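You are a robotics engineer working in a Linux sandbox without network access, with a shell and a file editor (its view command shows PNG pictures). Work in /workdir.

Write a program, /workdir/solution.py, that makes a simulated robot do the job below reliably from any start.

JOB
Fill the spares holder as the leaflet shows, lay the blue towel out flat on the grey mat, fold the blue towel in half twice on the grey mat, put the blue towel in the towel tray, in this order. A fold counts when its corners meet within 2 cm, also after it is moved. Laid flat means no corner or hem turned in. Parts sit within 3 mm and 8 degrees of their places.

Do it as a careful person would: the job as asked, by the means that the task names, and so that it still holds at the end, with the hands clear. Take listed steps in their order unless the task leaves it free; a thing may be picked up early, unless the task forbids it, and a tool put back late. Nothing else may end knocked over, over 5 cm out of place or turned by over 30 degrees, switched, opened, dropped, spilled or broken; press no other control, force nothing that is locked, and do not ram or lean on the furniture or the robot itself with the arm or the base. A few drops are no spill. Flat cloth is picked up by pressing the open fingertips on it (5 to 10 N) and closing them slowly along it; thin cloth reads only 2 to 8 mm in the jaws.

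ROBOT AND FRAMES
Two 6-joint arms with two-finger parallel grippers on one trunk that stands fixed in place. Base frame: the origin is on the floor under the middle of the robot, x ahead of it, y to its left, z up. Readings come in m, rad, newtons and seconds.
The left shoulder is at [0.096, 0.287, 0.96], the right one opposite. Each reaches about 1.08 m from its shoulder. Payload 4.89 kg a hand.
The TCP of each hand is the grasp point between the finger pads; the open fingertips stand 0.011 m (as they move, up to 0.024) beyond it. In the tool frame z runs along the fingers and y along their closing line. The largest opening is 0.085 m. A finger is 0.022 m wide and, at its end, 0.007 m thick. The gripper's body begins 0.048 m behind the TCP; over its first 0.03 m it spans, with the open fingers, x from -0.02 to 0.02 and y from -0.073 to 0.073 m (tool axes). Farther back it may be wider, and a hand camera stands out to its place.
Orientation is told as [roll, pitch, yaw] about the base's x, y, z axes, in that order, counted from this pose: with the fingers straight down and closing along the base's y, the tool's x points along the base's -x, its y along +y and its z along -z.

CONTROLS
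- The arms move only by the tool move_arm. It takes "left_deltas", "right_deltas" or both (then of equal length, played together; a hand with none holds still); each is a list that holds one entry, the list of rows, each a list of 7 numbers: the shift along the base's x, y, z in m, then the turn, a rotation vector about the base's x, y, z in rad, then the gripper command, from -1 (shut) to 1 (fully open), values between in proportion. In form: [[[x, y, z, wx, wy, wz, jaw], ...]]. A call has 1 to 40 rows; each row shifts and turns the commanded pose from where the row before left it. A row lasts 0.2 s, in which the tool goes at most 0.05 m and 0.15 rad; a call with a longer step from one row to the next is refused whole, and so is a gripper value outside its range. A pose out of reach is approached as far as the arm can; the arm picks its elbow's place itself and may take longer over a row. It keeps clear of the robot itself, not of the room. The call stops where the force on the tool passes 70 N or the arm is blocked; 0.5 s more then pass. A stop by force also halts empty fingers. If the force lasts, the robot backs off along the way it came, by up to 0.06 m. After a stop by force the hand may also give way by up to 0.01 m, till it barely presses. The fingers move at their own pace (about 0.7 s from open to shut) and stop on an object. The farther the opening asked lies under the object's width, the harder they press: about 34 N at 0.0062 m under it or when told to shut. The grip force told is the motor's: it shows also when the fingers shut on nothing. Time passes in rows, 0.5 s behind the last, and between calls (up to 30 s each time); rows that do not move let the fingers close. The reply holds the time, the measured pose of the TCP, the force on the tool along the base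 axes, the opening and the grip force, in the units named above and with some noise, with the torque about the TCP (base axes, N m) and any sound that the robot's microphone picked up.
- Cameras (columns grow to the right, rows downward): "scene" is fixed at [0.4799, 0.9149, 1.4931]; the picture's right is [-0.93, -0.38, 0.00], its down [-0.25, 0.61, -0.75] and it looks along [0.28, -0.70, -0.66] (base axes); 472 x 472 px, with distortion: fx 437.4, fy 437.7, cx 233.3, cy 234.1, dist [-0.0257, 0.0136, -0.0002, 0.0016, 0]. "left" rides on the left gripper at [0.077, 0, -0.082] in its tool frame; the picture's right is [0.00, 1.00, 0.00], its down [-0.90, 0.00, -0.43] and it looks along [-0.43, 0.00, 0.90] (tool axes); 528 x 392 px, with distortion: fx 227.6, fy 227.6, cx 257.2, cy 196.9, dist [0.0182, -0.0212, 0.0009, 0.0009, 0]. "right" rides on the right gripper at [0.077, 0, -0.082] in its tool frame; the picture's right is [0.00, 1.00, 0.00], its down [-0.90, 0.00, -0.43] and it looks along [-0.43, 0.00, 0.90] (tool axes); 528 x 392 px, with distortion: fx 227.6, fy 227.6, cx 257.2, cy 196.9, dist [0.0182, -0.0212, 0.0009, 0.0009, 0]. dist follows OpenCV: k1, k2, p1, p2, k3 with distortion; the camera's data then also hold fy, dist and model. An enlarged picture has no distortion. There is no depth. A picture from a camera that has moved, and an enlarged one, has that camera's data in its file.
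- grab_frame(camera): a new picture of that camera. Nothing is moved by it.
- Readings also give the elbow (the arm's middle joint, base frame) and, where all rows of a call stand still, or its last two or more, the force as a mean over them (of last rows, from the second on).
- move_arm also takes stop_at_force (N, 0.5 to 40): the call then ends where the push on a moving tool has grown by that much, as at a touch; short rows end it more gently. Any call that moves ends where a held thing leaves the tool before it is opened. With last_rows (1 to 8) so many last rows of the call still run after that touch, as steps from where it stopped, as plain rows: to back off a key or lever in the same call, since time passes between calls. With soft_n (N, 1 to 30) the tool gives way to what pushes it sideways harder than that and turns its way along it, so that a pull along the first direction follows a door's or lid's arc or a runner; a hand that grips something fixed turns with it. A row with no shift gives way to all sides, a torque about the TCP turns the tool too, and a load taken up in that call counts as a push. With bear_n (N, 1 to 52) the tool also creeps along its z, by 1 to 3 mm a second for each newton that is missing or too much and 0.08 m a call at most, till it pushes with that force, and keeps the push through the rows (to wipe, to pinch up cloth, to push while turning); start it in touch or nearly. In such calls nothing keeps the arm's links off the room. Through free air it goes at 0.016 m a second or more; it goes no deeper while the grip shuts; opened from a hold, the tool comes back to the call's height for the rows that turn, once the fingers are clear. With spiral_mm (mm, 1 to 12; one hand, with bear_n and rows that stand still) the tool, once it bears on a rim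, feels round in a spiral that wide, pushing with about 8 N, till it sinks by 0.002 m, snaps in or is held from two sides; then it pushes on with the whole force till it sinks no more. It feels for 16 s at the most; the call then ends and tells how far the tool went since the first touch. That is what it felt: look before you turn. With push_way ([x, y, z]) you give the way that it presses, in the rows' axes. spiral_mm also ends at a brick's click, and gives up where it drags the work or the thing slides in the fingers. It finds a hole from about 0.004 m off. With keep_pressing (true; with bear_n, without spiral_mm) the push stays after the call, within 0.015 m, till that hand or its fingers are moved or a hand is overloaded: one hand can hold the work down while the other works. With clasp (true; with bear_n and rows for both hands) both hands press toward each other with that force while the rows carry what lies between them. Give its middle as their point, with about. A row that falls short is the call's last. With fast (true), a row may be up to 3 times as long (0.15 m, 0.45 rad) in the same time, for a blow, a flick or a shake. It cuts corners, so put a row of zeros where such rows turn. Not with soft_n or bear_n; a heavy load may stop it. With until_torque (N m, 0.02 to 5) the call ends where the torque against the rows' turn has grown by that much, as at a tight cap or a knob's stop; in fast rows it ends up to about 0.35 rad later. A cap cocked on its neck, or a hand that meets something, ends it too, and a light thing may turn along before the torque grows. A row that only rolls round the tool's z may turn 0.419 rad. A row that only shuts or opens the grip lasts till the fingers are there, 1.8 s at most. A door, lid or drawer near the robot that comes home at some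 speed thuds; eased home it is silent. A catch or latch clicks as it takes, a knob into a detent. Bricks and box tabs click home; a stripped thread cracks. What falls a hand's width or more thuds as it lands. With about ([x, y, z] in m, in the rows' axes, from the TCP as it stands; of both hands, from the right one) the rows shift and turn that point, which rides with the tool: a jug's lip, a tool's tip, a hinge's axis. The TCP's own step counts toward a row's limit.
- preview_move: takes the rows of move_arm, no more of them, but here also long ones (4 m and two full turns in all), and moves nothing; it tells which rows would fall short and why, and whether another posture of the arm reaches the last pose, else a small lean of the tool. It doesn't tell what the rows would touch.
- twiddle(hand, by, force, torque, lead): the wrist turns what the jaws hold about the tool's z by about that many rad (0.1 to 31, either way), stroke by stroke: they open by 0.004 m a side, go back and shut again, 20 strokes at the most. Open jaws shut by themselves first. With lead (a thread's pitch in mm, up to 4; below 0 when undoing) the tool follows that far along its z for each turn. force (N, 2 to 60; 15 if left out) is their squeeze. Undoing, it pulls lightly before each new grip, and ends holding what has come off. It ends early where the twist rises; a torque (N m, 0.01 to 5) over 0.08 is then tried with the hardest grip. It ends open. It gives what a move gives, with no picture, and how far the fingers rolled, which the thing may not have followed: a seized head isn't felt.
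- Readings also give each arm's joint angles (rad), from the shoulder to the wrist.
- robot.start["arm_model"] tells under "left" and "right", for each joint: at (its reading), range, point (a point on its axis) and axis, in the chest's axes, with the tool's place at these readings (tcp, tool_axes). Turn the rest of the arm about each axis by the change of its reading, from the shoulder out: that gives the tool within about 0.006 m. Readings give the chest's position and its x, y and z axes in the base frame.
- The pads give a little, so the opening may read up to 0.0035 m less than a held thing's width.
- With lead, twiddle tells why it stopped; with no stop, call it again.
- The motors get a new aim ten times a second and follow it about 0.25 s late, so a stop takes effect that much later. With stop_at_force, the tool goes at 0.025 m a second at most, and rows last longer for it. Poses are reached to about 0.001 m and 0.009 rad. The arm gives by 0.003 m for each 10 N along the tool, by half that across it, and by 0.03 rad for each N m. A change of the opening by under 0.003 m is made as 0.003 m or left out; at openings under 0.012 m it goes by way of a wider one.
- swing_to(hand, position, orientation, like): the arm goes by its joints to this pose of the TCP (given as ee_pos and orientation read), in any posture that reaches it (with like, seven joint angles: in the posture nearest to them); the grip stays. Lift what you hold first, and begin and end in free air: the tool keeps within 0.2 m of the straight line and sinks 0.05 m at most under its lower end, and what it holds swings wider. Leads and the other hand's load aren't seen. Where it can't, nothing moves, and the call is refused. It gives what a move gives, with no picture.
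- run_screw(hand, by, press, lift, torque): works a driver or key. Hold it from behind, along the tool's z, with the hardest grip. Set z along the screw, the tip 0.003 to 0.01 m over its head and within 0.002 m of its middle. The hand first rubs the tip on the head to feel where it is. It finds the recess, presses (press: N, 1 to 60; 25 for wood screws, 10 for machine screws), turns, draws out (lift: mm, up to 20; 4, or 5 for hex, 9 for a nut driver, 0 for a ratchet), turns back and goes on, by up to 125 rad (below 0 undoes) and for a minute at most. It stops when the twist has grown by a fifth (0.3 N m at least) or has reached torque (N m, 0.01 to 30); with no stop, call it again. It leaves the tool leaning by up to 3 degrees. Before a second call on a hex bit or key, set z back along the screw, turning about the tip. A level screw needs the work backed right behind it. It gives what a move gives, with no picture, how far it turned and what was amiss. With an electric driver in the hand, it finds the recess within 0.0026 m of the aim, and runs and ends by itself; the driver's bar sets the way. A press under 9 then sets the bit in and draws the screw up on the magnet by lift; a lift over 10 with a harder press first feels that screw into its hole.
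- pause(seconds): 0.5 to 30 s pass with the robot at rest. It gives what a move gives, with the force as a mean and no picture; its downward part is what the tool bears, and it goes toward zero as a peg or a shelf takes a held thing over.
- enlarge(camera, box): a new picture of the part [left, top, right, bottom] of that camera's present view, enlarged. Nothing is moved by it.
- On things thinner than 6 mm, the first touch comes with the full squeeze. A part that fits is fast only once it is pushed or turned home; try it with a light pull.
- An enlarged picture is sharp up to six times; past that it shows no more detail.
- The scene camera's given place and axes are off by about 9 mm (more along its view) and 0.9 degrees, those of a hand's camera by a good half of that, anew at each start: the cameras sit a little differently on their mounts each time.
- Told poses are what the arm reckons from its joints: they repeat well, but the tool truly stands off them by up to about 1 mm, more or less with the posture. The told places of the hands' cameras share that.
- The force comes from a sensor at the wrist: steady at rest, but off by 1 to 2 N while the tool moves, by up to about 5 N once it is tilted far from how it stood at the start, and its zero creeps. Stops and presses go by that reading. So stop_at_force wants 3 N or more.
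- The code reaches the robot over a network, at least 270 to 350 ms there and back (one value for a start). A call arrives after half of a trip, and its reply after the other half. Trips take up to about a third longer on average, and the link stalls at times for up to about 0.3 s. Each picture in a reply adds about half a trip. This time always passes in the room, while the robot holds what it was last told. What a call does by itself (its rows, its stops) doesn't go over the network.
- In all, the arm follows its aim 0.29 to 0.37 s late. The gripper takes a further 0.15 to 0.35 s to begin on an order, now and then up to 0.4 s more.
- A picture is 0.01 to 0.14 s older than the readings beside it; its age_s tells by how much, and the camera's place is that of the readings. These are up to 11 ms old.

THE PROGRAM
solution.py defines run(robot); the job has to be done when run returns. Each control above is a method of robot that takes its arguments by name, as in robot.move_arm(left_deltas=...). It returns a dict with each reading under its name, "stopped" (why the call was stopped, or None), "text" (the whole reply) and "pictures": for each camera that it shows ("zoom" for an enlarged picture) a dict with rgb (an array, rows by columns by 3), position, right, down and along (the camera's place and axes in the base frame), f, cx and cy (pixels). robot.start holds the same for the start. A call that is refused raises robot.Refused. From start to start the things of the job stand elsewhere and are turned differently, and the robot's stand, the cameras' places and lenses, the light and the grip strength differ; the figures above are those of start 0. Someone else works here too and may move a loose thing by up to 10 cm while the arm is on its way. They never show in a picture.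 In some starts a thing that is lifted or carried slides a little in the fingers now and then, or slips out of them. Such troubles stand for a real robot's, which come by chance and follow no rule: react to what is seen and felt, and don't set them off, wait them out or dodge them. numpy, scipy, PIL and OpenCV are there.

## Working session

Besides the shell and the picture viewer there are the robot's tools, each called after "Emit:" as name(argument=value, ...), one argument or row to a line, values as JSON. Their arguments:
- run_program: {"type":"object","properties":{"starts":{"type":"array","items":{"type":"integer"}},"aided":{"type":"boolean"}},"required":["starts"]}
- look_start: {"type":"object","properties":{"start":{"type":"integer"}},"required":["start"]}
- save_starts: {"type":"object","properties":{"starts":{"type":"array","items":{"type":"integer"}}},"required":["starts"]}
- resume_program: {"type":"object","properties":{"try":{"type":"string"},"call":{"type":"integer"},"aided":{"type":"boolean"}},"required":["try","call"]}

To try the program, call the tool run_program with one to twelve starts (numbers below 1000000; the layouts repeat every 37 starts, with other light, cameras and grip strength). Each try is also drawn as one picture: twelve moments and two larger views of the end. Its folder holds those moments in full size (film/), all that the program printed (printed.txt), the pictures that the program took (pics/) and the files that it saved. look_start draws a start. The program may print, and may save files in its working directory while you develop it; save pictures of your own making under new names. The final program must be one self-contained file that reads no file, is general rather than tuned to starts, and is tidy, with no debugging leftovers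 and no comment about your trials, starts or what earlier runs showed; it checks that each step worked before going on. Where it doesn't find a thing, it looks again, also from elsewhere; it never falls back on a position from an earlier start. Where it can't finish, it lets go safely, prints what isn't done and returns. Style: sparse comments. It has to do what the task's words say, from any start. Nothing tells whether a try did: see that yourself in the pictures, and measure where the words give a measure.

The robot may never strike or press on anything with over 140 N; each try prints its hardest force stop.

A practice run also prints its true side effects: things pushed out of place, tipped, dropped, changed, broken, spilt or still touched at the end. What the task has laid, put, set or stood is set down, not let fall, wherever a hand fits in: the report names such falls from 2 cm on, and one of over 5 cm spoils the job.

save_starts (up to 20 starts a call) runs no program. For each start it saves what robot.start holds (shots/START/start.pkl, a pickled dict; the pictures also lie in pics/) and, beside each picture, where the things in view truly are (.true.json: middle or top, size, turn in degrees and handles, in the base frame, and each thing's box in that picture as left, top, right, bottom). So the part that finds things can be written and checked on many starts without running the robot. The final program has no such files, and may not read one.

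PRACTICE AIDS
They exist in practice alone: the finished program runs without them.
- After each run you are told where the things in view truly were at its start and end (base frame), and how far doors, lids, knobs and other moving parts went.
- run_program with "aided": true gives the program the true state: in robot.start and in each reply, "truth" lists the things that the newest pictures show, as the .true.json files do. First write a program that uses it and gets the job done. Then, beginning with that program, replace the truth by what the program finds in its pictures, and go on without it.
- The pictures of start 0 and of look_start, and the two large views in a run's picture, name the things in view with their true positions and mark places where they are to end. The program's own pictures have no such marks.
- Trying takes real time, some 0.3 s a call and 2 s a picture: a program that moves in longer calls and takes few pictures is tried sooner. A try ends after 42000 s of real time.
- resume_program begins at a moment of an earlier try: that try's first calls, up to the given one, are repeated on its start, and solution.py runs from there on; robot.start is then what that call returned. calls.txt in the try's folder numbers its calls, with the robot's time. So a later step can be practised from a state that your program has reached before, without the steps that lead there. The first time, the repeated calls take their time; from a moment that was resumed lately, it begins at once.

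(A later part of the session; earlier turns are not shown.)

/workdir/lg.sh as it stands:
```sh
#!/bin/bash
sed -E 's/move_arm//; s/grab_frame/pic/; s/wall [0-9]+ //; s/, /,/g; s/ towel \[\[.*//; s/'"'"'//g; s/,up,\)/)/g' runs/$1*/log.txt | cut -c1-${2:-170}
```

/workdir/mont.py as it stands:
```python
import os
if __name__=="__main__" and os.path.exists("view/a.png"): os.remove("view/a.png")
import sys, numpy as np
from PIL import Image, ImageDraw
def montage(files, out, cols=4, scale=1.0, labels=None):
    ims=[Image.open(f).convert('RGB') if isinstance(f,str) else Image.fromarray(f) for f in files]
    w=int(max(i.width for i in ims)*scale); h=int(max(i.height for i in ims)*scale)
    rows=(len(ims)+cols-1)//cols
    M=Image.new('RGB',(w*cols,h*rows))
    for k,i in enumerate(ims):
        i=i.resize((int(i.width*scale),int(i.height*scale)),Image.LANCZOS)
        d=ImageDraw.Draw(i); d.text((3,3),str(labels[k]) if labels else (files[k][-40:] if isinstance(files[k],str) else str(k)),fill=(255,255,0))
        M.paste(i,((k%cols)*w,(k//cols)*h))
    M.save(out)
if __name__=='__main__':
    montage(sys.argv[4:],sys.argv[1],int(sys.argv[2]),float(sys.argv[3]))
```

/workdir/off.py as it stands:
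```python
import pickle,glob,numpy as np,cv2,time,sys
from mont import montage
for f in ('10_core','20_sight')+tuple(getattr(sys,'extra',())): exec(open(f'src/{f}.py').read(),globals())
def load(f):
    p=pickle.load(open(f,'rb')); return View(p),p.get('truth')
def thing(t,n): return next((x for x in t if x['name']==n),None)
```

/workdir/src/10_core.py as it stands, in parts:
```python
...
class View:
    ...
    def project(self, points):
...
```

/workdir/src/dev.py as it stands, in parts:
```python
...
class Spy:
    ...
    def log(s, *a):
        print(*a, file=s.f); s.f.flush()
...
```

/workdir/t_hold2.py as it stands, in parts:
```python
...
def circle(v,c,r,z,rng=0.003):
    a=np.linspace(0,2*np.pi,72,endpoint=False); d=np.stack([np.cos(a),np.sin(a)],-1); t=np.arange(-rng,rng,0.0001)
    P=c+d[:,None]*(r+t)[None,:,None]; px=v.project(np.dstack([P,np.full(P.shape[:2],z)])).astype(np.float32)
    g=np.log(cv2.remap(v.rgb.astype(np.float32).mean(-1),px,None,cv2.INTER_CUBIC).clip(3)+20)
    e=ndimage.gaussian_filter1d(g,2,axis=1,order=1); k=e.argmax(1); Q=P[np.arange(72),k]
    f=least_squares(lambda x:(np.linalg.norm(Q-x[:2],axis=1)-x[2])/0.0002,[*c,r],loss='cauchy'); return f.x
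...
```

Emit:
run_program(
  starts=[1,2,3,4,5,6,7,8,9,10,11,12],
  aided=true,
)

```text
start 1: the program ran to its end; ended at 499 s after 275 calls; force stops 0; side effects: none; picture: runs/021_start1/film.png
truly, at the start (base frame, m): wide torch cup middle [0.852, 0.4, 0.764], turned 67.0 degrees; wide torch cup middle [0.722, 0.393, 0.764], turned 57.0 degrees; gas lens middle [0.736, 0.456, 0.762], turned 146.0 degrees; gas lens middle [0.787, 0.414, 0.762], turned -144.0 degrees; gas lens middle [0.733, 0.592, 0.762], turned -129.0 degrees; small torch cup middle [0.798, 0.487, 0.763], turned -155.0 degrees; small torch cup middle [0.705, 0.335, 0.763], turned -107.0 degrees; small torch cup middle [0.808, 0.338, 0.763], turned -169.0 degrees; torch back cap middle [0.764, 0.343, 0.761], turned 23.0 degrees; torch back cap middle [0.684, 0.545, 0.761], turned 102.0 degrees; blue towel middle [0.762, -0.237, 0.755], its own corners [[0.732, -0.249, 0.741], [0.699, -0.292, 0.762], [0.716, -0.276, 0.753], [0.849, -0.139, 0.741]], 28% lying open; grey mat top [0.871, 0.1, 0.744], turned -90.0 degrees; towel tray top [1.021, -0.245, 0.744], turned -90.0 degrees
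truly, at the end (base frame, m): wide torch cup middle [0.852, 0.4, 0.764], turned 67.0 degrees; wide torch cup middle [0.722, 0.393, 0.764], turned 57.0 degrees; gas lens middle [0.736, 0.456, 0.762], turned 146.0 degrees; gas lens middle [0.787, 0.414, 0.762], turned -144.0 degrees; gas lens middle [0.733, 0.592, 0.762], turned -129.0 degrees; small torch cup middle [0.798, 0.487, 0.763], turned -155.0 degrees; small torch cup middle [0.705, 0.335, 0.763], turned -107.0 degrees; small torch cup middle [0.808, 0.338, 0.763], turned -169.0 degrees; torch back cap middle [0.764, 0.343, 0.761], turned 23.0 degrees; torch back cap middle [0.684, 0.545, 0.761], turned 102.0 degrees; blue towel middle [0.857, 0.066, 0.746], its own corners [[0.721, 0.219, 0.752], [0.982, 0.219, 0.747], [0.997, -0.084, 0.745], [0.753, -0.052, 0.745]], 99% lying open; grey mat top [0.871, 0.1, 0.744], turned -90.0 degrees; towel tray top [1.021, -0.245, 0.744], turned -90.0 degrees; towel tray middle [1.021, -0.245, 0.755], turned -90.0 degrees; leaflet middle [1.166, 0.42, 0.873], turned -89.0 degrees; safety goggles middle [1.246, -0.361, 0.777], turned -78.0 degrees
towel: the towel slipped from the right hand

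start 2: the program ran to its end; ended at 341 s after 195 calls; force stops 0; side effects: none; picture: runs/021_start2/film.png
truly, at the start (base frame, m): wide torch cup middle [0.691, 0.378, 0.764], turned 5.0 degrees; wide torch cup middle [0.74, 0.31, 0.764], turned 121.0 degrees; gas lens middle [0.687, 0.176, 0.762], turned -89.0 degrees; gas lens middle [0.745, 0.41, 0.762], turned 42.0 degrees; gas lens middle [0.811, 0.25, 0.762], turned -147.0 degrees; small torch cup middle [0.686, 0.48, 0.763], turned 91.0 degrees; small torch cup middle [0.704, 0.261, 0.763], turned 88.0 degrees; small torch cup middle [0.786, 0.367, 0.763], turned -111.0 degrees; torch back cap middle [0.65, 0.194, 0.761], turned -32.0 degrees; torch back cap middle [0.757, 0.25, 0.761], turned -45.0 degrees; blue towel middle [0.702, -0.398, 0.757], its own corners [[0.681, -0.404, 0.741], [0.647, -0.457, 0.762], [0.685, -0.388, 0.776], [0.777, -0.312, 0.741]], 26% lying open; grey mat top [0.821, -0.05, 0.744], turned -90.0 degrees; towel tray top [0.973, -0.377, 0.744], turned -89.0 degrees; towel tray middle [0.973, -0.377, 0.755], turned -89.0 degrees
truly, at the end (base frame, m): wide torch cup middle [0.691, 0.378, 0.764], turned 5.0 degrees; wide torch cup middle [0.74, 0.31, 0.764], turned 121.0 degrees; gas lens middle [0.687, 0.176, 0.762], turned -89.0 degrees; gas lens middle [0.745, 0.41, 0.762], turned 42.0 degrees; gas lens middle [0.811, 0.25, 0.762], turned -147.0 degrees; small torch cup middle [0.686, 0.48, 0.763], turned 91.0 degrees; small torch cup middle [0.704, 0.261, 0.763], turned 88.0 degrees; small torch cup middle [0.786, 0.367, 0.763], turned -111.0 degrees; torch back cap middle [0.65, 0.194, 0.761], turned -32.0 degrees; torch back cap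 middle [0.757, 0.25, 0.761], turned -45.0 degrees; blue towel middle [0.834, -0.023, 0.745], its own corners [[0.977, -0.168, 0.75], [0.989, 0.096, 0.761], [0.695, 0.125, 0.752], [0.693, -0.128, 0.745]], 100% lying open; grey mat top [0.821, -0.05, 0.744], turned -90.0 degrees; towel tray top [0.973, -0.377, 0.744], turned -89.0 degrees; leaflet middle [1.127, 0.179, 0.873], turned -89.0 degrees; towel tray middle [0.973, -0.377, 0.755], turned -89.0 degrees; safety goggles middle [1.196, -0.51, 0.777], turned -78.0 degrees

start 3: the program ran to its end; ended at 559 s after 288 calls; force stops 0; side effects: none; picture: runs/021_start3/film.png
truly, at the start (base frame, m): wide torch cup middle [0.662, 0.274, 0.764], turned -68.0 degrees; wide torch cup middle [0.731, 0.523, 0.764], turned 66.0 degrees; gas lens middle [0.725, 0.305, 0.762], turned 122.0 degrees; gas lens middle [0.61, 0.211, 0.762], turned -109.0 degrees; gas lens middle [0.658, 0.331, 0.762], turned 57.0 degrees; small torch cup middle [0.649, 0.453, 0.763], turned 165.0 degrees; small torch cup middle [0.769, 0.317, 0.763], turned -27.0 degrees; small torch cup middle [0.716, 0.444, 0.763], turned -19.0 degrees; torch back cap middle [0.707, 0.401, 0.761], turned -24.0 degrees; torch back cap middle [0.749, 0.372, 0.761], turned 107.0 degrees; blue towel middle [0.718, -0.394, 0.757], its own corners [[0.696, -0.399, 0.741], [0.7, -0.478, 0.745], [0.681, -0.431, 0.778], [0.807, -0.306, 0.741]], 28% lying open; grey mat top [0.821, 0.0, 0.744], turned -90.0 degrees; towel tray top [0.971, -0.345, 0.744], turned -90.0 degrees
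truly, at the end (base frame, m): wide torch cup middle [0.662, 0.274, 0.764], turned -68.0 degrees; wide torch cup middle [0.731, 0.523, 0.764], turned 66.0 degrees; gas lens middle [0.725, 0.305, 0.762], turned 122.0 degrees; gas lens middle [0.61, 0.211, 0.762], turned -109.0 degrees; gas lens middle [0.658, 0.331, 0.762], turned 57.0 degrees; small torch cup middle [0.649, 0.453, 0.763], turned 165.0 degrees; small torch cup middle [0.769, 0.317, 0.763], turned -27.0 degrees; small torch cup middle [0.716, 0.444, 0.763], turned -19.0 degrees; torch back cap middle [0.707, 0.401, 0.761], turned -24.0 degrees; torch back cap middle [0.749, 0.372, 0.761], turned 107.0 degrees; blue towel middle [0.817, 0.028, 0.746], its own corners [[0.655, -0.091, 0.746], [0.706, 0.142, 0.75], [0.982, 0.146, 0.745], [0.954, -0.115, 0.758]], 94% lying open; grey mat top [0.821, 0.0, 0.744], turned -90.0 degrees; towel tray top [0.971, -0.345, 0.744], turned -90.0 degrees; leaflet middle [1.147, 0.319, 0.873], turned -86.0 degrees; towel tray middle [0.971, -0.345, 0.755], turned -90.0 degrees; safety goggles middle [1.196, -0.46, 0.777], turned -78.0 degrees
towel: the towel slipped from the right hand
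towel: no corner of the towel was found

start 4: the program ran to its end; ended at 335 s after 194 calls; force stops 0; side effects: none; picture: runs/021_start4/film.png
truly, at the start (base frame, m): wide torch cup middle [0.666, 0.243, 0.764], turned 11.0 degrees; wide torch cup middle [0.87, 0.546, 0.764], turned 82.0 degrees; gas lens middle [0.678, 0.339, 0.762], turned -170.0 degrees; gas lens middle [0.681, 0.422, 0.762], turned -151.0 degrees; gas lens middle [0.725, 0.438, 0.762], turned 9.0 degrees; small torch cup middle [0.653, 0.298, 0.763], turned 95.0 degrees; small torch cup middle [0.714, 0.496, 0.763], turned 55.0 degrees; small torch cup middle [0.658, 0.498, 0.763], turned -164.0 degrees; torch back cap middle [0.777, 0.415, 0.761], turned -69.0 degrees; torch back cap middle [0.811, 0.258, 0.761], turned 119.0 degrees; blue towel middle [0.748, -0.35, 0.76], its own corners [[0.714, -0.356, 0.741], [0.72, -0.44, 0.763], [0.685, -0.37, 0.773], [0.824, -0.25, 0.741]], 24% lying open; grey mat top [0.821, 0.0, 0.744], turned -90.0 degrees
truly, at the end (base frame, m): wide torch cup middle [0.666, 0.243, 0.764], turned 11.0 degrees; wide torch cup middle [0.87, 0.546, 0.764], turned 82.0 degrees; gas lens middle [0.678, 0.339, 0.762], turned -170.0 degrees; gas lens middle [0.681, 0.422, 0.762], turned -151.0 degrees; gas lens middle [0.725, 0.438, 0.762], turned 9.0 degrees; small torch cup middle [0.653, 0.298, 0.763], turned 95.0 degrees; small torch cup middle [0.714, 0.496, 0.763], turned 55.0 degrees; small torch cup middle [0.658, 0.498, 0.763], turned -164.0 degrees; torch back cap middle [0.777, 0.415, 0.761], turned -69.0 degrees; torch back cap middle [0.811, 0.258, 0.761], turned 119.0 degrees; blue towel middle [0.795, 0.011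, 0.746], its own corners [[0.942, -0.13, 0.745], [0.913, 0.08, 0.749], [0.647, 0.156, 0.753], [0.653, -0.099, 0.751]], 96% lying open; grey mat top [0.821, 0.0, 0.744], turned -90.0 degrees; towel tray top [0.971, -0.345, 0.744], turned -90.0 degrees; towel tray middle [0.971, -0.345, 0.755], turned -90.0 degrees; leaflet middle [1.153, 0.293, 0.873], turned -83.0 degrees; safety goggles middle [1.196, -0.46, 0.777], turned -78.0 degrees

start 5: the program ran to its end; ended at 342 s after 195 calls; force stops 0; side effects: none; picture: runs/021_start5/film.png
truly, at the start (base frame, m): wide torch cup middle [0.688, 0.378, 0.764], turned -140.0 degrees; wide torch cup middle [0.77, 0.372, 0.764], turned -141.0 degrees; gas lens middle [0.695, 0.294, 0.762], turned -126.0 degrees; gas lens middle [0.76, 0.29, 0.762], turned 47.0 degrees; gas lens middle [0.643, 0.293, 0.762], turned -179.0 degrees; small torch cup middle [0.713, 0.425, 0.763], turned -87.0 degrees; small torch cup middle [0.88, 0.569, 0.763], turned -69.0 degrees; small torch cup middle [0.681, 0.492, 0.763], turned 134.0 degrees; torch back cap middle [0.73, 0.52, 0.761], turned 12.0 degrees; torch back cap middle [0.774, 0.54, 0.761], turned 45.0 degrees; blue towel middle [0.727, -0.348, 0.756], its own corners [[0.704, -0.353, 0.741], [0.71, -0.423, 0.752], [0.696, -0.379, 0.766], [0.826, -0.274, 0.741]], 29% lying open; grey mat top [0.821, 0.05, 0.744], turned -90.0 degrees; towel tray top [0.971, -0.295, 0.744], turned -90.0 degrees
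truly, at the end (base frame, m): wide torch cup middle [0.688, 0.378, 0.764], turned -140.0 degrees; wide torch cup middle [0.77, 0.372, 0.764], turned -141.0 degrees; gas lens middle [0.695, 0.294, 0.762], turned -126.0 degrees; gas lens middle [0.76, 0.29, 0.762], turned 47.0 degrees; gas lens middle [0.643, 0.293, 0.762], turned -179.0 degrees; small torch cup middle [0.713, 0.425, 0.763], turned -87.0 degrees; small torch cup middle [0.88, 0.569, 0.763], turned -69.0 degrees; small torch cup middle [0.681, 0.492, 0.763], turned 134.0 degrees; torch back cap middle [0.73, 0.52, 0.761], turned 12.0 degrees; torch back cap middle [0.774, 0.54, 0.761], turned 45.0 degrees; blue towel middle [0.835, 0.087, 0.746], its own corners [[0.956, -0.056, 0.746], [0.967, 0.186, 0.745], [0.703, 0.227, 0.745], [0.689, -0.016, 0.749]], 97% lying open; grey mat top [0.821, 0.05, 0.744], turned -90.0 degrees; towel tray top [0.971, -0.295, 0.744], turned -90.0 degrees; leaflet middle [1.133, 0.275, 0.873], turned -93.0 degrees; towel tray middle [0.971, -0.295, 0.755], turned -90.0 degrees; safety goggles middle [1.196, -0.41, 0.777], turned -78.0 degrees

start 6: the program ran to its end; ended at 468 s after 250 calls; force stops 0; side effects: shop towel is still touched; picture: runs/021_start6/film.png
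truly, at the start (base frame, m): wide torch cup middle [0.788, 0.308, 0.764], turned 91.0 degrees; wide torch cup middle [0.718, 0.379, 0.764], turned -155.0 degrees; gas lens middle [0.709, 0.324, 0.762], turned -46.0 degrees; gas lens middle [0.745, 0.456, 0.762], turned 60.0 degrees; gas lens middle [0.653, 0.358, 0.762], turned -138.0 degrees; small torch cup middle [0.661, 0.484, 0.763], turned 116.0 degrees; small torch cup middle [0.91, 0.536, 0.763], turned -67.0 degrees; small torch cup middle [0.744, 0.508, 0.763], turned -62.0 degrees; torch back cap middle [0.765, 0.417, 0.761], turned 82.0 degrees; torch back cap middle [0.828, 0.262, 0.761], turned -165.0 degrees; blue towel middle [0.714, -0.3, 0.757], its own corners [[0.696, -0.297, 0.741], [0.65, -0.346, 0.762], [0.658, -0.325, 0.76], [0.816, -0.24, 0.741]], 24% lying open; grey mat top [0.821, 0.05, 0.744], turned -90.0 degrees; towel tray top [0.971, -0.295, 0.744], turned -90.0 degrees
truly, at the end (base frame, m): wide torch cup middle [0.788, 0.308, 0.764], turned 91.0 degrees; wide torch cup middle [0.718, 0.379, 0.764], turned -155.0 degrees; gas lens middle [0.709, 0.324, 0.762], turned -46.0 degrees; gas lens middle [0.745, 0.456, 0.762], turned 60.0 degrees; gas lens middle [0.653, 0.358, 0.762], turned -138.0 degrees; small torch cup middle [0.661, 0.484, 0.763], turned 116.0 degrees; small torch cup middle [0.91, 0.536, 0.763], turned -67.0 degrees; small torch cup middle [0.744, 0.508, 0.763], turned -62.0 degrees; torch back cap middle [0.765, 0.417, 0.761], turned 82.0 degrees; torch back cap middle [0.828, 0.262, 0.761], turned -165.0 degrees; blue towel middle [0.868, 0.017, 0.75], its own corners [[0.736, -0.139, 0.745], [0.998, -0.126, 0.779], [1.0, 0.173, 0.752], [0.738, 0.161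, 0.747]], 98% lying open; grey mat top [0.821, 0.05, 0.744], turned -90.0 degrees; towel tray top [0.971, -0.295, 0.744], turned -90.0 degrees; leaflet middle [1.15, 0.215, 0.873], turned -82.0 degrees; towel tray middle [0.971, -0.295, 0.755], turned -90.0 degrees; safety goggles middle [1.196, -0.41, 0.777], turned -78.0 degrees
towel: the towel slipped from the right hand

start 7: the program ran to its end; ended at 348 s after 205 calls; force stops 0; side effects: none; picture: runs/021_start7/film.png
truly, at the start (base frame, m): wide torch cup middle [0.728, 0.294, 0.764], turned -89.0 degrees; wide torch cup middle [0.806, 0.317, 0.764], turned 99.0 degrees; gas lens middle [0.72, 0.523, 0.762], turned 103.0 degrees; gas lens middle [0.751, 0.427, 0.762], turned 38.0 degrees; gas lens middle [0.669, 0.302, 0.762], turned -34.0 degrees; small torch cup middle [0.951, 0.441, 0.763], turned 65.0 degrees; small torch cup middle [0.791, 0.407, 0.763], turned 179.0 degrees; small torch cup middle [0.675, 0.231, 0.763], turned -108.0 degrees; torch back cap middle [0.7, 0.479, 0.761], turned 96.0 degrees; torch back cap middle [0.729, 0.368, 0.761], turned 124.0 degrees; blue towel middle [0.71, -0.327, 0.757], its own corners [[0.69, -0.336, 0.741], [0.649, -0.386, 0.767], [0.698, -0.313, 0.778], [0.795, -0.24, 0.741]], 27% lying open; grey mat top [0.821, 0.0, 0.744], turned -90.0 degrees; towel tray top [0.971, -0.345, 0.744], turned -90.0 degrees
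truly, at the end (base frame, m): wide torch cup middle [0.728, 0.294, 0.764], turned -89.0 degrees; wide torch cup middle [0.806, 0.317, 0.764], turned 99.0 degrees; gas lens middle [0.72, 0.523, 0.762], turned 103.0 degrees; gas lens middle [0.751, 0.427, 0.762], turned 38.0 degrees; gas lens middle [0.669, 0.302, 0.762], turned -34.0 degrees; small torch cup middle [0.951, 0.441, 0.763], turned 65.0 degrees; small torch cup middle [0.791, 0.407, 0.763], turned 179.0 degrees; small torch cup middle [0.675, 0.231, 0.763], turned -108.0 degrees; torch back cap middle [0.7, 0.479, 0.761], turned 96.0 degrees; torch back cap middle [0.729, 0.368, 0.761], turned 124.0 degrees; blue towel middle [0.816, 0.003, 0.745], its own corners [[0.963, -0.131, 0.754], [0.971, 0.123, 0.745], [0.673, 0.143, 0.75], [0.674, -0.111, 0.745]], 98% lying open; grey mat top [0.821, 0.0, 0.744], turned -90.0 degrees; towel tray top [0.971, -0.345, 0.744], turned -90.0 degrees; towel tray middle [0.971, -0.345, 0.755], turned -90.0 degrees; leaflet middle [1.132, 0.347, 0.873], turned -83.0 degrees; safety goggles middle [1.196, -0.46, 0.777], turned -78.0 degrees

start 8: the program ran to its end; ended at 338 s after 205 calls; force stops 0; side effects: none; picture: runs/021_start8/film.png
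truly, at the start (base frame, m): wide torch cup middle [0.668, 0.314, 0.764], turned 2.0 degrees; wide torch cup middle [0.735, 0.473, 0.764], turned -166.0 degrees; gas lens middle [0.837, 0.515, 0.762], turned -136.0 degrees; gas lens middle [0.695, 0.389, 0.762], turned -129.0 degrees; gas lens middle [0.754, 0.272, 0.762], turned 14.0 degrees; small torch cup middle [0.851, 0.206, 0.763], turned 160.0 degrees; small torch cup middle [0.758, 0.397, 0.763], turned -149.0 degrees; small torch cup middle [0.74, 0.517, 0.763], turned -92.0 degrees; torch back cap middle [0.634, 0.241, 0.761], turned -77.0 degrees; torch back cap middle [0.641, 0.416, 0.761], turned 123.0 degrees; blue towel middle [0.725, -0.329, 0.756], its own corners [[0.701, -0.334, 0.741], [0.698, -0.406, 0.758], [0.691, -0.37, 0.768], [0.801, -0.249, 0.741]], 28% lying open; grey mat top [0.821, 0.0, 0.744], turned -90.0 degrees; towel tray top [0.971, -0.345, 0.744], turned -90.0 degrees
truly, at the end (base frame, m): wide torch cup middle [0.668, 0.314, 0.764], turned 2.0 degrees; wide torch cup middle [0.735, 0.473, 0.764], turned -166.0 degrees; gas lens middle [0.837, 0.515, 0.762], turned -136.0 degrees; gas lens middle [0.695, 0.389, 0.762], turned -129.0 degrees; gas lens middle [0.754, 0.272, 0.762], turned 14.0 degrees; small torch cup middle [0.851, 0.206, 0.763], turned 160.0 degrees; small torch cup middle [0.758, 0.397, 0.763], turned -149.0 degrees; small torch cup middle [0.74, 0.517, 0.763], turned -92.0 degrees; torch back cap middle [0.634, 0.241, 0.761], turned -77.0 degrees; torch back cap middle [0.641, 0.416, 0.761], turned 123.0 degrees; blue towel middle [0.815, 0.013, 0.745], its own corners [[0.967, -0.123, 0.745], [0.957, 0.138, 0.756], [0.66, 0.151, 0.745], [0.674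, -0.106, 0.745]], 100% lying open; grey mat top [0.821, 0.0, 0.744], turned -90.0 degrees; towel tray top [0.971, -0.345, 0.744], turned -90.0 degrees; towel tray middle [0.971, -0.345, 0.755], turned -90.0 degrees; leaflet middle [1.117, 0.345, 0.873], turned -91.0 degrees; safety goggles middle [1.196, -0.46, 0.777], turned -78.0 degrees

start 9: the program ran to its end; ended at 343 s after 202 calls; force stops 0; side effects: none; picture: runs/021_start9/film.png
truly, at the start (base frame, m): wide torch cup middle [0.809, 0.452, 0.764], turned 16.0 degrees; wide torch cup middle [0.639, 0.214, 0.764], turned 86.0 degrees; gas lens middle [0.701, 0.32, 0.762], turned -171.0 degrees; gas lens middle [0.759, 0.366, 0.762], turned 137.0 degrees; gas lens middle [0.697, 0.508, 0.762], turned 137.0 degrees; small torch cup middle [0.652, 0.315, 0.763], turned -34.0 degrees; small torch cup middle [0.719, 0.279, 0.763], turned -32.0 degrees; small torch cup middle [0.697, 0.184, 0.763], turned 146.0 degrees; torch back cap middle [0.783, 0.27, 0.761], turned 87.0 degrees; torch back cap middle [0.762, 0.195, 0.761], turned 42.0 degrees; blue towel middle [0.739, -0.404, 0.757], its own corners [[0.717, -0.408, 0.741], [0.687, -0.466, 0.755], [0.683, -0.451, 0.759], [0.837, -0.312, 0.741]], 26% lying open; grey mat top [0.821, -0.05, 0.744], turned -90.0 degrees; towel tray top [0.971, -0.395, 0.744], turned -90.0 degrees
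truly, at the end (base frame, m): wide torch cup middle [0.809, 0.452, 0.764], turned 16.0 degrees; wide torch cup middle [0.639, 0.214, 0.764], turned 86.0 degrees; gas lens middle [0.701, 0.32, 0.762], turned -171.0 degrees; gas lens middle [0.759, 0.366, 0.762], turned 137.0 degrees; gas lens middle [0.697, 0.508, 0.762], turned 137.0 degrees; small torch cup middle [0.652, 0.315, 0.763], turned -34.0 degrees; small torch cup middle [0.719, 0.279, 0.763], turned -32.0 degrees; small torch cup middle [0.697, 0.184, 0.763], turned 146.0 degrees; torch back cap middle [0.783, 0.27, 0.761], turned 87.0 degrees; torch back cap middle [0.762, 0.195, 0.761], turned 42.0 degrees; blue towel middle [0.802, -0.066, 0.745], its own corners [[0.96, -0.184, 0.751], [0.945, 0.074, 0.745], [0.641, 0.058, 0.748], [0.684, -0.194, 0.745]], 98% lying open; grey mat top [0.821, -0.05, 0.744], turned -90.0 degrees; towel tray top [0.971, -0.395, 0.744], turned -90.0 degrees; leaflet middle [1.124, 0.152, 0.873], turned -80.0 degrees; towel tray middle [0.971, -0.395, 0.755], turned -90.0 degrees; safety goggles middle [1.196, -0.51, 0.777], turned -78.0 degrees

start 10: the program ran to its end; ended at 339 s after 197 calls; force stops 0; side effects: none; picture: runs/021_start10/film.png
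truly, at the start (base frame, m): wide torch cup middle [0.689, 0.389, 0.764], turned 172.0 degrees; wide torch cup middle [0.741, 0.451, 0.764], turned 10.0 degrees; gas lens middle [0.707, 0.284, 0.762], turned 6.0 degrees; gas lens middle [0.858, 0.496, 0.762], turned -151.0 degrees; gas lens middle [0.779, 0.27, 0.762], turned 70.0 degrees; small torch cup middle [0.723, 0.338, 0.763], turned 122.0 degrees; small torch cup middle [0.731, 0.377, 0.763], turned 90.0 degrees; small torch cup middle [0.651, 0.24, 0.763], turned -68.0 degrees; torch back cap middle [0.652, 0.329, 0.761], turned -102.0 degrees; torch back cap middle [0.687, 0.466, 0.761], turned -123.0 degrees; blue towel middle [0.738, -0.354, 0.757], its own corners [[0.721, -0.36, 0.741], [0.684, -0.41, 0.756], [0.687, -0.392, 0.76], [0.81, -0.264, 0.741]], 25% lying open; grey mat top [0.821, 0.0, 0.744], turned -90.0 degrees; towel tray top [0.973, -0.331, 0.744], turned -90.0 degrees; towel tray middle [0.973, -0.331, 0.755], turned -90.0 degrees
truly, at the end (base frame, m): wide torch cup middle [0.689, 0.389, 0.764], turned 172.0 degrees; wide torch cup middle [0.741, 0.451, 0.764], turned 10.0 degrees; gas lens middle [0.707, 0.284, 0.762], turned 6.0 degrees; gas lens middle [0.858, 0.496, 0.762], turned -151.0 degrees; gas lens middle [0.779, 0.27, 0.762], turned 70.0 degrees; small torch cup middle [0.723, 0.338, 0.763], turned 122.0 degrees; small torch cup middle [0.731, 0.377, 0.763], turned 90.0 degrees; small torch cup middle [0.651, 0.24, 0.763], turned -68.0 degrees; torch back cap middle [0.652, 0.329, 0.761], turned -102.0 degrees; torch back cap middle [0.687, 0.466, 0.761], turned -123.0 degrees; blue towel middle [0.81, -0.002, 0.745], its own corners [[0.968, -0.13, 0.745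], [0.94, 0.117, 0.745], [0.652, 0.128, 0.751], [0.665, -0.131, 0.745]], 100% lying open; grey mat top [0.821, 0.0, 0.744], turned -90.0 degrees; towel tray top [0.973, -0.331, 0.744], turned -90.0 degrees; towel tray middle [0.973, -0.331, 0.755], turned -90.0 degrees; leaflet middle [1.153, 0.316, 0.873], turned -94.0 degrees; safety goggles middle [1.196, -0.46, 0.777], turned -78.0 degrees

start 11: the program ran to its end; ended at 469 s after 252 calls; force stops 0; side effects: none; picture: runs/021_start11/film.png
truly, at the start (base frame, m): wide torch cup middle [0.916, 0.502, 0.764], turned 17.0 degrees; wide torch cup middle [0.635, 0.382, 0.764], turned 23.0 degrees; gas lens middle [0.654, 0.265, 0.762], turned 2.0 degrees; gas lens middle [0.754, 0.248, 0.762], turned 51.0 degrees; gas lens middle [0.727, 0.38, 0.762], turned 128.0 degrees; small torch cup middle [0.684, 0.41, 0.763], turned -1.0 degrees; small torch cup middle [0.761, 0.293, 0.763], turned -43.0 degrees; small torch cup middle [0.72, 0.337, 0.763], turned -170.0 degrees; torch back cap middle [0.652, 0.226, 0.761], turned 134.0 degrees; torch back cap middle [0.752, 0.465, 0.761], turned -42.0 degrees; blue towel middle [0.727, -0.34, 0.757], its own corners [[0.705, -0.339, 0.741], [0.665, -0.396, 0.755], [0.669, -0.358, 0.768], [0.821, -0.258, 0.741]], 26% lying open; grey mat top [0.821, 0.0, 0.744], turned -90.0 degrees; towel tray top [0.971, -0.345, 0.744], turned -90.0 degrees
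truly, at the end (base frame, m): wide torch cup middle [0.916, 0.502, 0.764], turned 17.0 degrees; wide torch cup middle [0.635, 0.382, 0.764], turned 23.0 degrees; gas lens middle [0.654, 0.265, 0.762], turned 2.0 degrees; gas lens middle [0.754, 0.248, 0.762], turned 51.0 degrees; gas lens middle [0.727, 0.38, 0.762], turned 128.0 degrees; small torch cup middle [0.684, 0.41, 0.763], turned -1.0 degrees; small torch cup middle [0.761, 0.293, 0.763], turned -43.0 degrees; small torch cup middle [0.72, 0.337, 0.763], turned -170.0 degrees; torch back cap middle [0.652, 0.226, 0.761], turned 134.0 degrees; torch back cap middle [0.752, 0.465, 0.761], turned -42.0 degrees; blue towel middle [0.874, -0.072, 0.746], its own corners [[1.024, 0.057, 0.747], [1.013, -0.205, 0.742], [0.71, -0.198, 0.748], [0.744, 0.059, 0.76]], 97% lying open; grey mat top [0.821, 0.0, 0.744], turned -90.0 degrees; towel tray top [0.971, -0.345, 0.744], turned -90.0 degrees; towel tray middle [0.971, -0.345, 0.755], turned -90.0 degrees; leaflet middle [1.12, 0.306, 0.873], turned -74.0 degrees; safety goggles middle [1.196, -0.46, 0.777], turned -78.0 degrees
towel: the towel slipped from the right hand

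start 12: the program ran to its end; ended at 352 s after 198 calls; force stops 0; side effects: none; picture: runs/021_start12/film.png
truly, at the start (base frame, m): wide torch cup middle [0.714, 0.247, 0.764], turned -164.0 degrees; wide torch cup middle [0.702, 0.401, 0.764], turned -145.0 degrees; gas lens middle [0.719, 0.324, 0.762], turned -139.0 degrees; gas lens middle [0.833, 0.334, 0.762], turned -134.0 degrees; gas lens middle [0.721, 0.149, 0.762], turned 71.0 degrees; small torch cup middle [0.901, 0.365, 0.763], turned -31.0 degrees; small torch cup middle [0.81, 0.186, 0.763], turned 43.0 degrees; small torch cup middle [0.765, 0.3, 0.763], turned -9.0 degrees; torch back cap middle [0.853, 0.413, 0.761], turned 40.0 degrees; torch back cap middle [0.812, 0.227, 0.761], turned 82.0 degrees; blue towel middle [0.797, -0.514, 0.756], its own corners [[0.767, -0.522, 0.741], [0.74, -0.575, 0.767], [0.753, -0.545, 0.762], [0.863, -0.417, 0.741]], 28% lying open; grey mat top [0.871, -0.1, 0.744], turned -90.0 degrees; towel tray top [1.021, -0.445, 0.744], turned -90.0 degrees
truly, at the end (base frame, m): wide torch cup middle [0.714, 0.247, 0.764], turned -164.0 degrees; wide torch cup middle [0.702, 0.401, 0.764], turned -145.0 degrees; gas lens middle [0.719, 0.324, 0.762], turned -139.0 degrees; gas lens middle [0.833, 0.334, 0.762], turned -134.0 degrees; gas lens middle [0.721, 0.149, 0.762], turned 71.0 degrees; small torch cup middle [0.901, 0.365, 0.763], turned -31.0 degrees; small torch cup middle [0.81, 0.186, 0.763], turned 43.0 degrees; small torch cup middle [0.765, 0.3, 0.763], turned -9.0 degrees; torch back cap middle [0.853, 0.413, 0.761], turned 40.0 degrees; torch back cap middle [0.812, 0.227, 0.761], turned 82.0 degrees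; blue towel middle [0.833, -0.086, 0.746], its own corners [[0.988, 0.046, 0.752], [0.981, -0.216, 0.745], [0.68, -0.221, 0.745], [0.711, 0.019, 0.745]], 99% lying open; grey mat top [0.871, -0.1, 0.744], turned -90.0 degrees; towel tray top [1.021, -0.445, 0.744], turned -90.0 degrees; towel tray middle [1.021, -0.445, 0.755], turned -90.0 degrees; leaflet middle [1.193, 0.175, 0.873], turned -98.0 degrees; safety goggles middle [1.246, -0.561, 0.777], turned -78.0 degrees
```

```bash
cd /workdir; python3 - <<'EOF'
import re,glob
rows=[]
for d in sorted(glob.glob('runs/021_*')):
    L=[l.strip() for l in open(d+'/log.txt') if l.startswith('#')]
    for k,l in enumerate(L):
        if l.startswith('# trial') and k+7<len(L)+0:
            p=l.split(); blk=L[k+1:k+8]
            if not blk[-1].startswith('# res2'): continue
            z0=eval(l.split('z0')[1])
            for i in (0,1):
                g=lambda j:[float(x) for x in re.findall(r'-?\d+\.?\d*',blk[j].split('|')[i].replace('res2',''))]
                h,o,w,f,r,ir,r2=[g(j) for j in range(7)]
                rows.append((float(p[4]),float(p[3]),p[5],d[14:],'lr'[i],p[2],int(h[0]),z0[i],h[1],h[2],h[4],o[2],o[4],w[2],w[5],r[0],r[1],r2[0],r2[1]))
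print('tilt depth kind | z0 | w out up | open out up | wiped out z | res out z | res2')
for r in sorted(rows): print('%.2f %.3f %-4s %2s%s %-4s %d|%2d|%.1f %3d %3d|%3d %3d|%3d %2d|%3d %2d|%3d %2d'%r)
EOF
for s in 1 3 6 11; do ./lg.sh 021_start$s | grep -B4 '# trouble' | grep -A4 -m1 -E 'grip|move|l \[' | cut -c1-150 | tail -4; done
```

```text
tilt depth kind | z0 | w out up | open out up | wiped out z | res out z | res2
0.03 0.026 high  1l near 171| 6|0.0  -3  -2| 15  -1| -5  0| -8 12| -4  9
0.03 0.026 high  1r near 172| 1|2.8   6  -2| 18 -15| -7  0| -8  1| -8  1
0.03 0.026 high 11l near 206|17|2.7   1  17| 18  -2|  0  8|  6  9| 12  8
0.03 0.026 high 11r near 207| 3|2.0   1  -1|  7   0| -1  1|  3  2|  4  4
0.03 0.026 high  8l far  130|11|3.2   1   9| 16  -2| -2 12| -4 14|  4  9
0.03 0.026 high  8r far  131| 6|0.8  25 -16| 25 -17| -1  1| -2  1| -3  1
0.03 0.026 wipe 10l far  122|10|2.0   1   9|  7   9| -8  0| -3  1| -2  1
0.03 0.026 wipe 10r far  123| 1|0.0  25 -16| 25  -7| -5  1|  0  1| -1  1
0.03 0.026 wipe  9l far  127| 3|2.5   1   2|  7   3| -5  1|  0  4|  4  5
0.03 0.026 wipe  9r far  128| 8|1.5   0  12|  4  15| -4  1| -1  6|  0  5
0.03 0.036 high  4l far  119|18|3.2 -14  -1|-21   1|-21  5|  6  8| 20  2
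0.03 0.036 high  4r far  120| 1|2.0   1   6|  6   6|  6  9|  5  1|  5  1
0.03 0.036 high  6l near 146| 1|2.5   0   0| 21 -15| -1  1|-11  1| -6  1
0.03 0.036 high  6r near 147| 1|2.5   0   1|  7   1| 10  1|  1  1|  1  1
0.03 0.036 low  12l near 94|12|2.4   1  13|  7  14| -9  1| 10  4| 11  2
0.03 0.036 low  12r near 95| 1|2.0   0   4|  6   5|-10  1|  5  1|  5  1
0.03 0.036 low   4l near 148| 1|2.4   1  13|  7  18|  2  9| 14 10| 14  9
0.03 0.036 low   4r near 149| 5|2.0   1   5|  3   5|-10  3| 11  7| 10  7
0.03 0.036 wipe  2l near 91| 3|2.4   0  11|  7  13|-10  1| -5  5| -3  4
0.03 0.036 wipe  2r near 92| 1|2.4   0   7|  3   5|-15  1| -3  5| -1  4
0.03 0.036 wipe  6l near 204| 1|2.5   1   1|  5   2|-21  1|-16  1|-16  1
0.03 0.036 wipe  6r near 205| 1|2.0   0   1|  6   1| -2  1|  3  1|  3  1
0.03 0.036 wipe  8l near 159| 1|6.1   2   4|  7   3|  6  6| 15  1| 16  1
0.03 0.036 wipe  8r near 160| 1|2.3   0   0|  3   0|-31  2|-16  1|-15  1
0.07 0.026 high 10l near 151| 5|1.2   0  -1|  6   1| -4  0| -6  8| -3  8
0.07 0.026 high 10r near 152| 1|2.3   2  -6| 16 -11| -6  1| 12  1| 13  1
0.07 0.026 high  2l far  178|16|1.9   1   9| -1   8|  2 12|  4 18|  4 17
0.07 0.026 high  2r far  179| 5|1.9  -1  10|  3   6|  0  2|  0  6|  2  6
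0.07 0.026 low   1l far  258| 4|2.0   0   6|  6   6|-10  1|  3  1|  8  3
0.07 0.026 low   1r far  259| 1|2.0   1  -3|  8  -3| -9  1|  0  1|  1  1
0.07 0.026 low   9l near 156| 4|0.8  -1   1|  6   5|-20  4| -4  4| -4  4
0.07 0.026 low   9r near 157| 1|2.5   0  -2|  0  -5|-24  1| 11  1| 11  1
0.07 0.026 wipe  3l far  213| 1|0.0  11 -18| 16  -8|-12  1| -4  1| -2  1
0.07 0.026 wipe  3l near 242|14|3.7   1  17| -3  14|  0  2|  5  6|  5  6
0.07 0.026 wipe  3r far  214|10|1.6   0   0|  0   4| -6  8|  4 14|  5 16
0.07 0.026 wipe  3r near 243| 4|1.6   1   3|  7  12| -6  1| -1  2| -1  2
0.07 0.036 high  8l near 101| 1|2.3   0   4|  7   4|  7  6|  2  1|  3  1
0.07 0.036 high  8r near 102| 1|2.3   0   4|  7   2| -7  0|-16  1|-16  1
0.07 0.036 low   1l near 229| 9|2.0   1  10| -2  12|-26  6|-14  6| -8  9
0.07 0.036 low   1r near 230| 1|2.5   0   0| 11  -4|-24  1| -4  1| -4  1
0.07 0.036 low  12l far  181| 4|1.5   0   7|  1  16|-13  3| -2 10| -1  8
0.07 0.036 low  12l near 152| 2|2.4  -1  -3|  6  -5|-25  1|-11  1|-11  1
0.07 0.036 low  12r far  182| 1|2.0   1  -2|  8  -2|-18  1| -5  1| -5  1
0.07 0.036 low  12r near 153| 1|2.0   0   0|  6   2|-20  1| -5  1| -3  1
0.07 0.036 low   4l near 90| 1|2.0   0   1|  3   6|-22  3|-11  3|  0  1
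0.07 0.036 low   4r near 91| 1|2.4   1   6|  2   6| -4  4| 15  7| 10  7
0.07 0.036 wipe 10l far  180| 1|2.3   1  -3| 10  -4|-18  1|-14  1|-14  1
0.07 0.036 wipe 10r far  181| 1|2.0   1   0| 11  -4| -9  1| -4  1| -1  1
0.07 0.036 wipe  5l near 91| 1|2.0   0   1|  6   3|-15  0|-11  1|-12  1
0.07 0.036 wipe  5r near 92| 1|2.5   0   7|  3   6|-21  5| -7  7| -1  6
0.07 0.036 wipe  7l near 159| 5|2.1   0  11|  1   8|-10  1| -5  7| -3  6
0.07 0.036 wipe  7r near 160| 1|2.4   1  -7|  0  -5|-19  0|  6  1|  6  1
0.12 0.026 high  5l far  120| 1|2.5   0  -2|  8 -18|-21  1|-20  1|  4 29
0.12 0.026 high  5r far  121| 5|1.7   0   1|  4   3| -4  1| -3  6| -2  7
0.12 0.026 high  7l near 101| 5|1.8   1   3|  6   6| -6  0| -8  5| -7  4
0.12 0.026 high  7r near 102| 1|2.1   0  -6| 11 -15|-15  0| -4  1|  0  1
0.12 0.026 low   2l near 149| 4|1.7   0   2| -1  10|-12  1|  0  8|  1  8
0.12 0.026 low   2r near 150| 1|2.4   3  -6|  5  -5|-32  1|-10  1|-10  1
0.12 0.026 wipe  3l far  271| 1|0.0  16 -19| 18  -9| -6  1| -1  1|  1  1
0.12 0.026 wipe  3r far  272|16|2.1   1  14|  0  18| -2  6|  2 13|  6 14
0.12 0.026 wipe  7l far  130|11|2.4   0  -4|  7  -3|-11  1| -3  3|  1  1
0.12 0.026 wipe  7r far  131| 7|1.8   1   9|  6  12| -4  1| -1  7| -1  7
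0.12 0.036 high  3l near 184|13|3.2   1  19| -4   3|  2 18| -3 19|  6 14
0.12 0.036 high  3r near 185| 5|1.6   0   3| -3  10|  3  1| -6  1| -2  4
0.12 0.036 high  6l far  175|24|2.0   1  19| -3  20|  7 17| -4 21|  0 19
0.12 0.036 high  6l far  233|20|2.0   1  10|  6  12|  7 17|  0 12|  4  8
0.12 0.036 high  6r far  176|13|1.5   1  11|  4  11|  6 17|  1 13|  4 12
0.12 0.036 high  6r far  234|11|2.5   1  12|  7   9|  2 13| -4 10| 33 35
0.12 0.036 high  7l far  188| 1|2.8   0  -4|  8  -4|  8  1| -2  1|  3  1
0.12 0.036 high  7r far  189| 6|1.8   0  10|  2   8|  5  5| -7 12| -5 10
0.12 0.036 low  10l near 93| 4|1.2   1   3| -6  14| -2  1| 11  2| 11  2
0.12 0.036 low  10r near 94| 1|2.0   0   1|  4   1|-41  1|-29  1|-30  1
0.12 0.036 low  11l far  177|15|1.5   1  14|  2  25| -3  8| 10  9|  2  8
0.12 0.036 low  11l far  235| 9|1.5   0  10|  1  18| -6  4|  6  3| -2  3
0.12 0.036 low  11r far  178| 4|2.5   1   3|  8   9| -9  1|  4  3| 30  1
0.12 0.036 low  11r far  236| 2|2.5   2  -7| 13  -8| -8  1|  5  1| 32 -2
0.12 0.036 low   9l near 98| 1|2.0   1   6|  7  11| -7  1|  5  4|  5  4
0.12 0.036 low   9r near 99| 1|2.5   1   7|  2   7|-22  1|  0  2|  0  2
0.12 0.036 wipe  1l far  200| 4|2.0   0   0|  7  -1|-23  1|-18  1| -6  2
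0.12 0.036 wipe  1r far  201| 9|2.0   3   6|  8   6|  4  1|  4  1|  5  1
0.12 0.036 wipe 11l near 148|13|2.5   2  13|  2  11|-14  1| -9  9| -9  8
0.12 0.036 wipe 11r near 149| 7|2.0   1   4|  7   6|  1  1|  5  5|  5  5
0.12 0.036 wipe 12l far  123| 7|1.5   0   4|  5  13| -7  1| -1  3| -1  4
0.12 0.036 wipe 12r far  124| 1|1.5   0  -3|  6   1|-20  1|-17  1|-12  1
0.12 0.036 wipe  2l far  120|13|1.9   0   3| -2   2| -7 10|  7 17| 46 47
0.12 0.036 wipe  2r far  121| 2|0.0  19  -7| 23   0|-14  2|-11  7| -7  5
0.12 0.036 wipe  4l far  177| 2|2.4 -13  -1|-17  -4|-25  6|  0  5|  1  5
0.12 0.036 wipe  4r far  178| 1|1.6   1  -1|  6   1|-11  1| -6  1| -5  1
0.12 0.036 wipe  5l far  178| 1|2.5   0  -2|  7  -3|-26  1| -4  1| -5  1
0.12 0.036 wipe  5l near 149| 3|2.0   0   0|  1  -1| -3  0| 12  1| 17  1
0.12 0.036 wipe  5r far  179| 7|2.0   0   2|  0   7|-25  2|-22  2|-17  2
0.12 0.036 wipe  5r near 150| 1|2.5   1   7|  2   7|-15  1| -2  5| -2  5
0.12 0.036 wipe  8l far  188|12|2.3   2  10|  2  13| -6  1| -4  8| 14 12
0.12 0.036 wipe  8r far  189| 1|2.1  -1  -1|  7   0| -7  1| -2  1| -3  1
0.12 0.036 wipe  9l far  185| 5|1.5   2   7|  7  13| -7  1| -1  1|  1  1
0.12 0.036 wipe  9r far  186| 5|1.5   1   9|  4   9|-10  2| -8  7| -7  7
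74  t 149.7 | l [0.7499,0.237,0.7857] F [-0.3,0.1,-0.8] w 0.0017 | r [0.733,0.0031,0.7843] F [0.5,-0.5,-0.3] w 0.0017 
# grip 74 0.043 [(left,0.0017,0.07),(right,0.0017,0.07)]
75  t 153.9 | l [0.7494,0.2019,1.1175] F [0.2,0.1,-0.5] w 0.0017 | r [0.7495,-0.0237,1.1186] F [0.1,-0.6,0.6] w 0.0  STOP stopped in row 15 (right han
# trouble 75 the towel slipped from the right hand
78  t 168.2 | l [0.7329,0.121,0.7854] F [-0.8,0.1,-0.8] w 0.0023 
# grip 78 0.049 [(left,0.0023,0.07)]
79  t 172.2 | l [0.7006,0.0952,1.1172] F [-0.4,0.6,-1.0] w 0.0023 | r [0.7001,-0.1163,1.1182] F [-0.1,0.4,-0.9] w 0.0 
# trouble 79 the towel slipped from the right hand
71  t 152.9 | l [0.7233,0.1717,0.785] F [-0.2,0.1,0.0] w 0.0025 | r [0.6835,-0.0251,0.7855] F [0.1,-0.7,0.2] w 0.0013 
# grip 71 0.043 [(left,0.0025,0.07),(right,0.0013,0.07)]
72  t 157.1 | l [0.6999,0.1352,1.1175] F [0.1,0.1,-0.1] w 0.0025 | r [0.7011,-0.0566,1.1158] F [0.2,-0.8,-0.4] w 0.0  STOP stopped in row 16 (right ha
# trouble 72 the towel slipped from the right hand
71  t 151.4 | l [0.7229,0.1391,0.7849] F [-0.9,-0.1,0.4] w 0.0025 | r [0.6835,-0.0833,0.7847] F [1.3,-1.0,-0.2] w 0.0013 
# grip 71 0.043 [(left,0.0025,0.07),(right,0.0013,0.07)]
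72  t 155.3 | l [0.7036,0.1,1.0995] F [-0.6,0.2,0.3] w 0.0025 | r [0.7002,-0.1146,1.1014] F [0.0,-0.4,-1.0] w 0.0  STOP stopped in row 16 (right hand)
# trouble 72 the towel slipped from the right hand
```

```bash
cd /workdir && cat > strip.py <<'EOF'
from off import *
def strip(run,first,hand):
    fs=[f for f in sorted(glob.glob(f'runs/{run}/p*_{hand}_zoom.pkl')) if int(f.split('/p')[1][:3])>=first][:5]
    out=[]
    for f in fs:
        v,tr=load(f); im=np.clip(v.rgb.astype(float)*1.4,0,255).astype(np.uint8)
        for c in thing(tr,'blue towel')['own_corners']: cv2.circle(im,tuple(np.int32(v.project(np.array(c)))),5,(255,0,0),2)
        out.append((np.ascontiguousarray(im[::-1,::-1]),f[14:24]))
    return out
if __name__=='__main__':
    S=[x for a in sys.argv[2:] for x in strip(sys.argv[1]+'_start'+a.split(':')[0][:-1],int(a.split(':')[1]),{'l':'left','r':'right'}[a.split(':')[0][-1]])]
    montage([s[0] for s in S],'view/a.png',5,0.6,[s[1] for s in S])
EOF
python3 strip.py 021 10l:180 10r:94 12r:95 5l:120 2l:178
```

```text
(no output)
```

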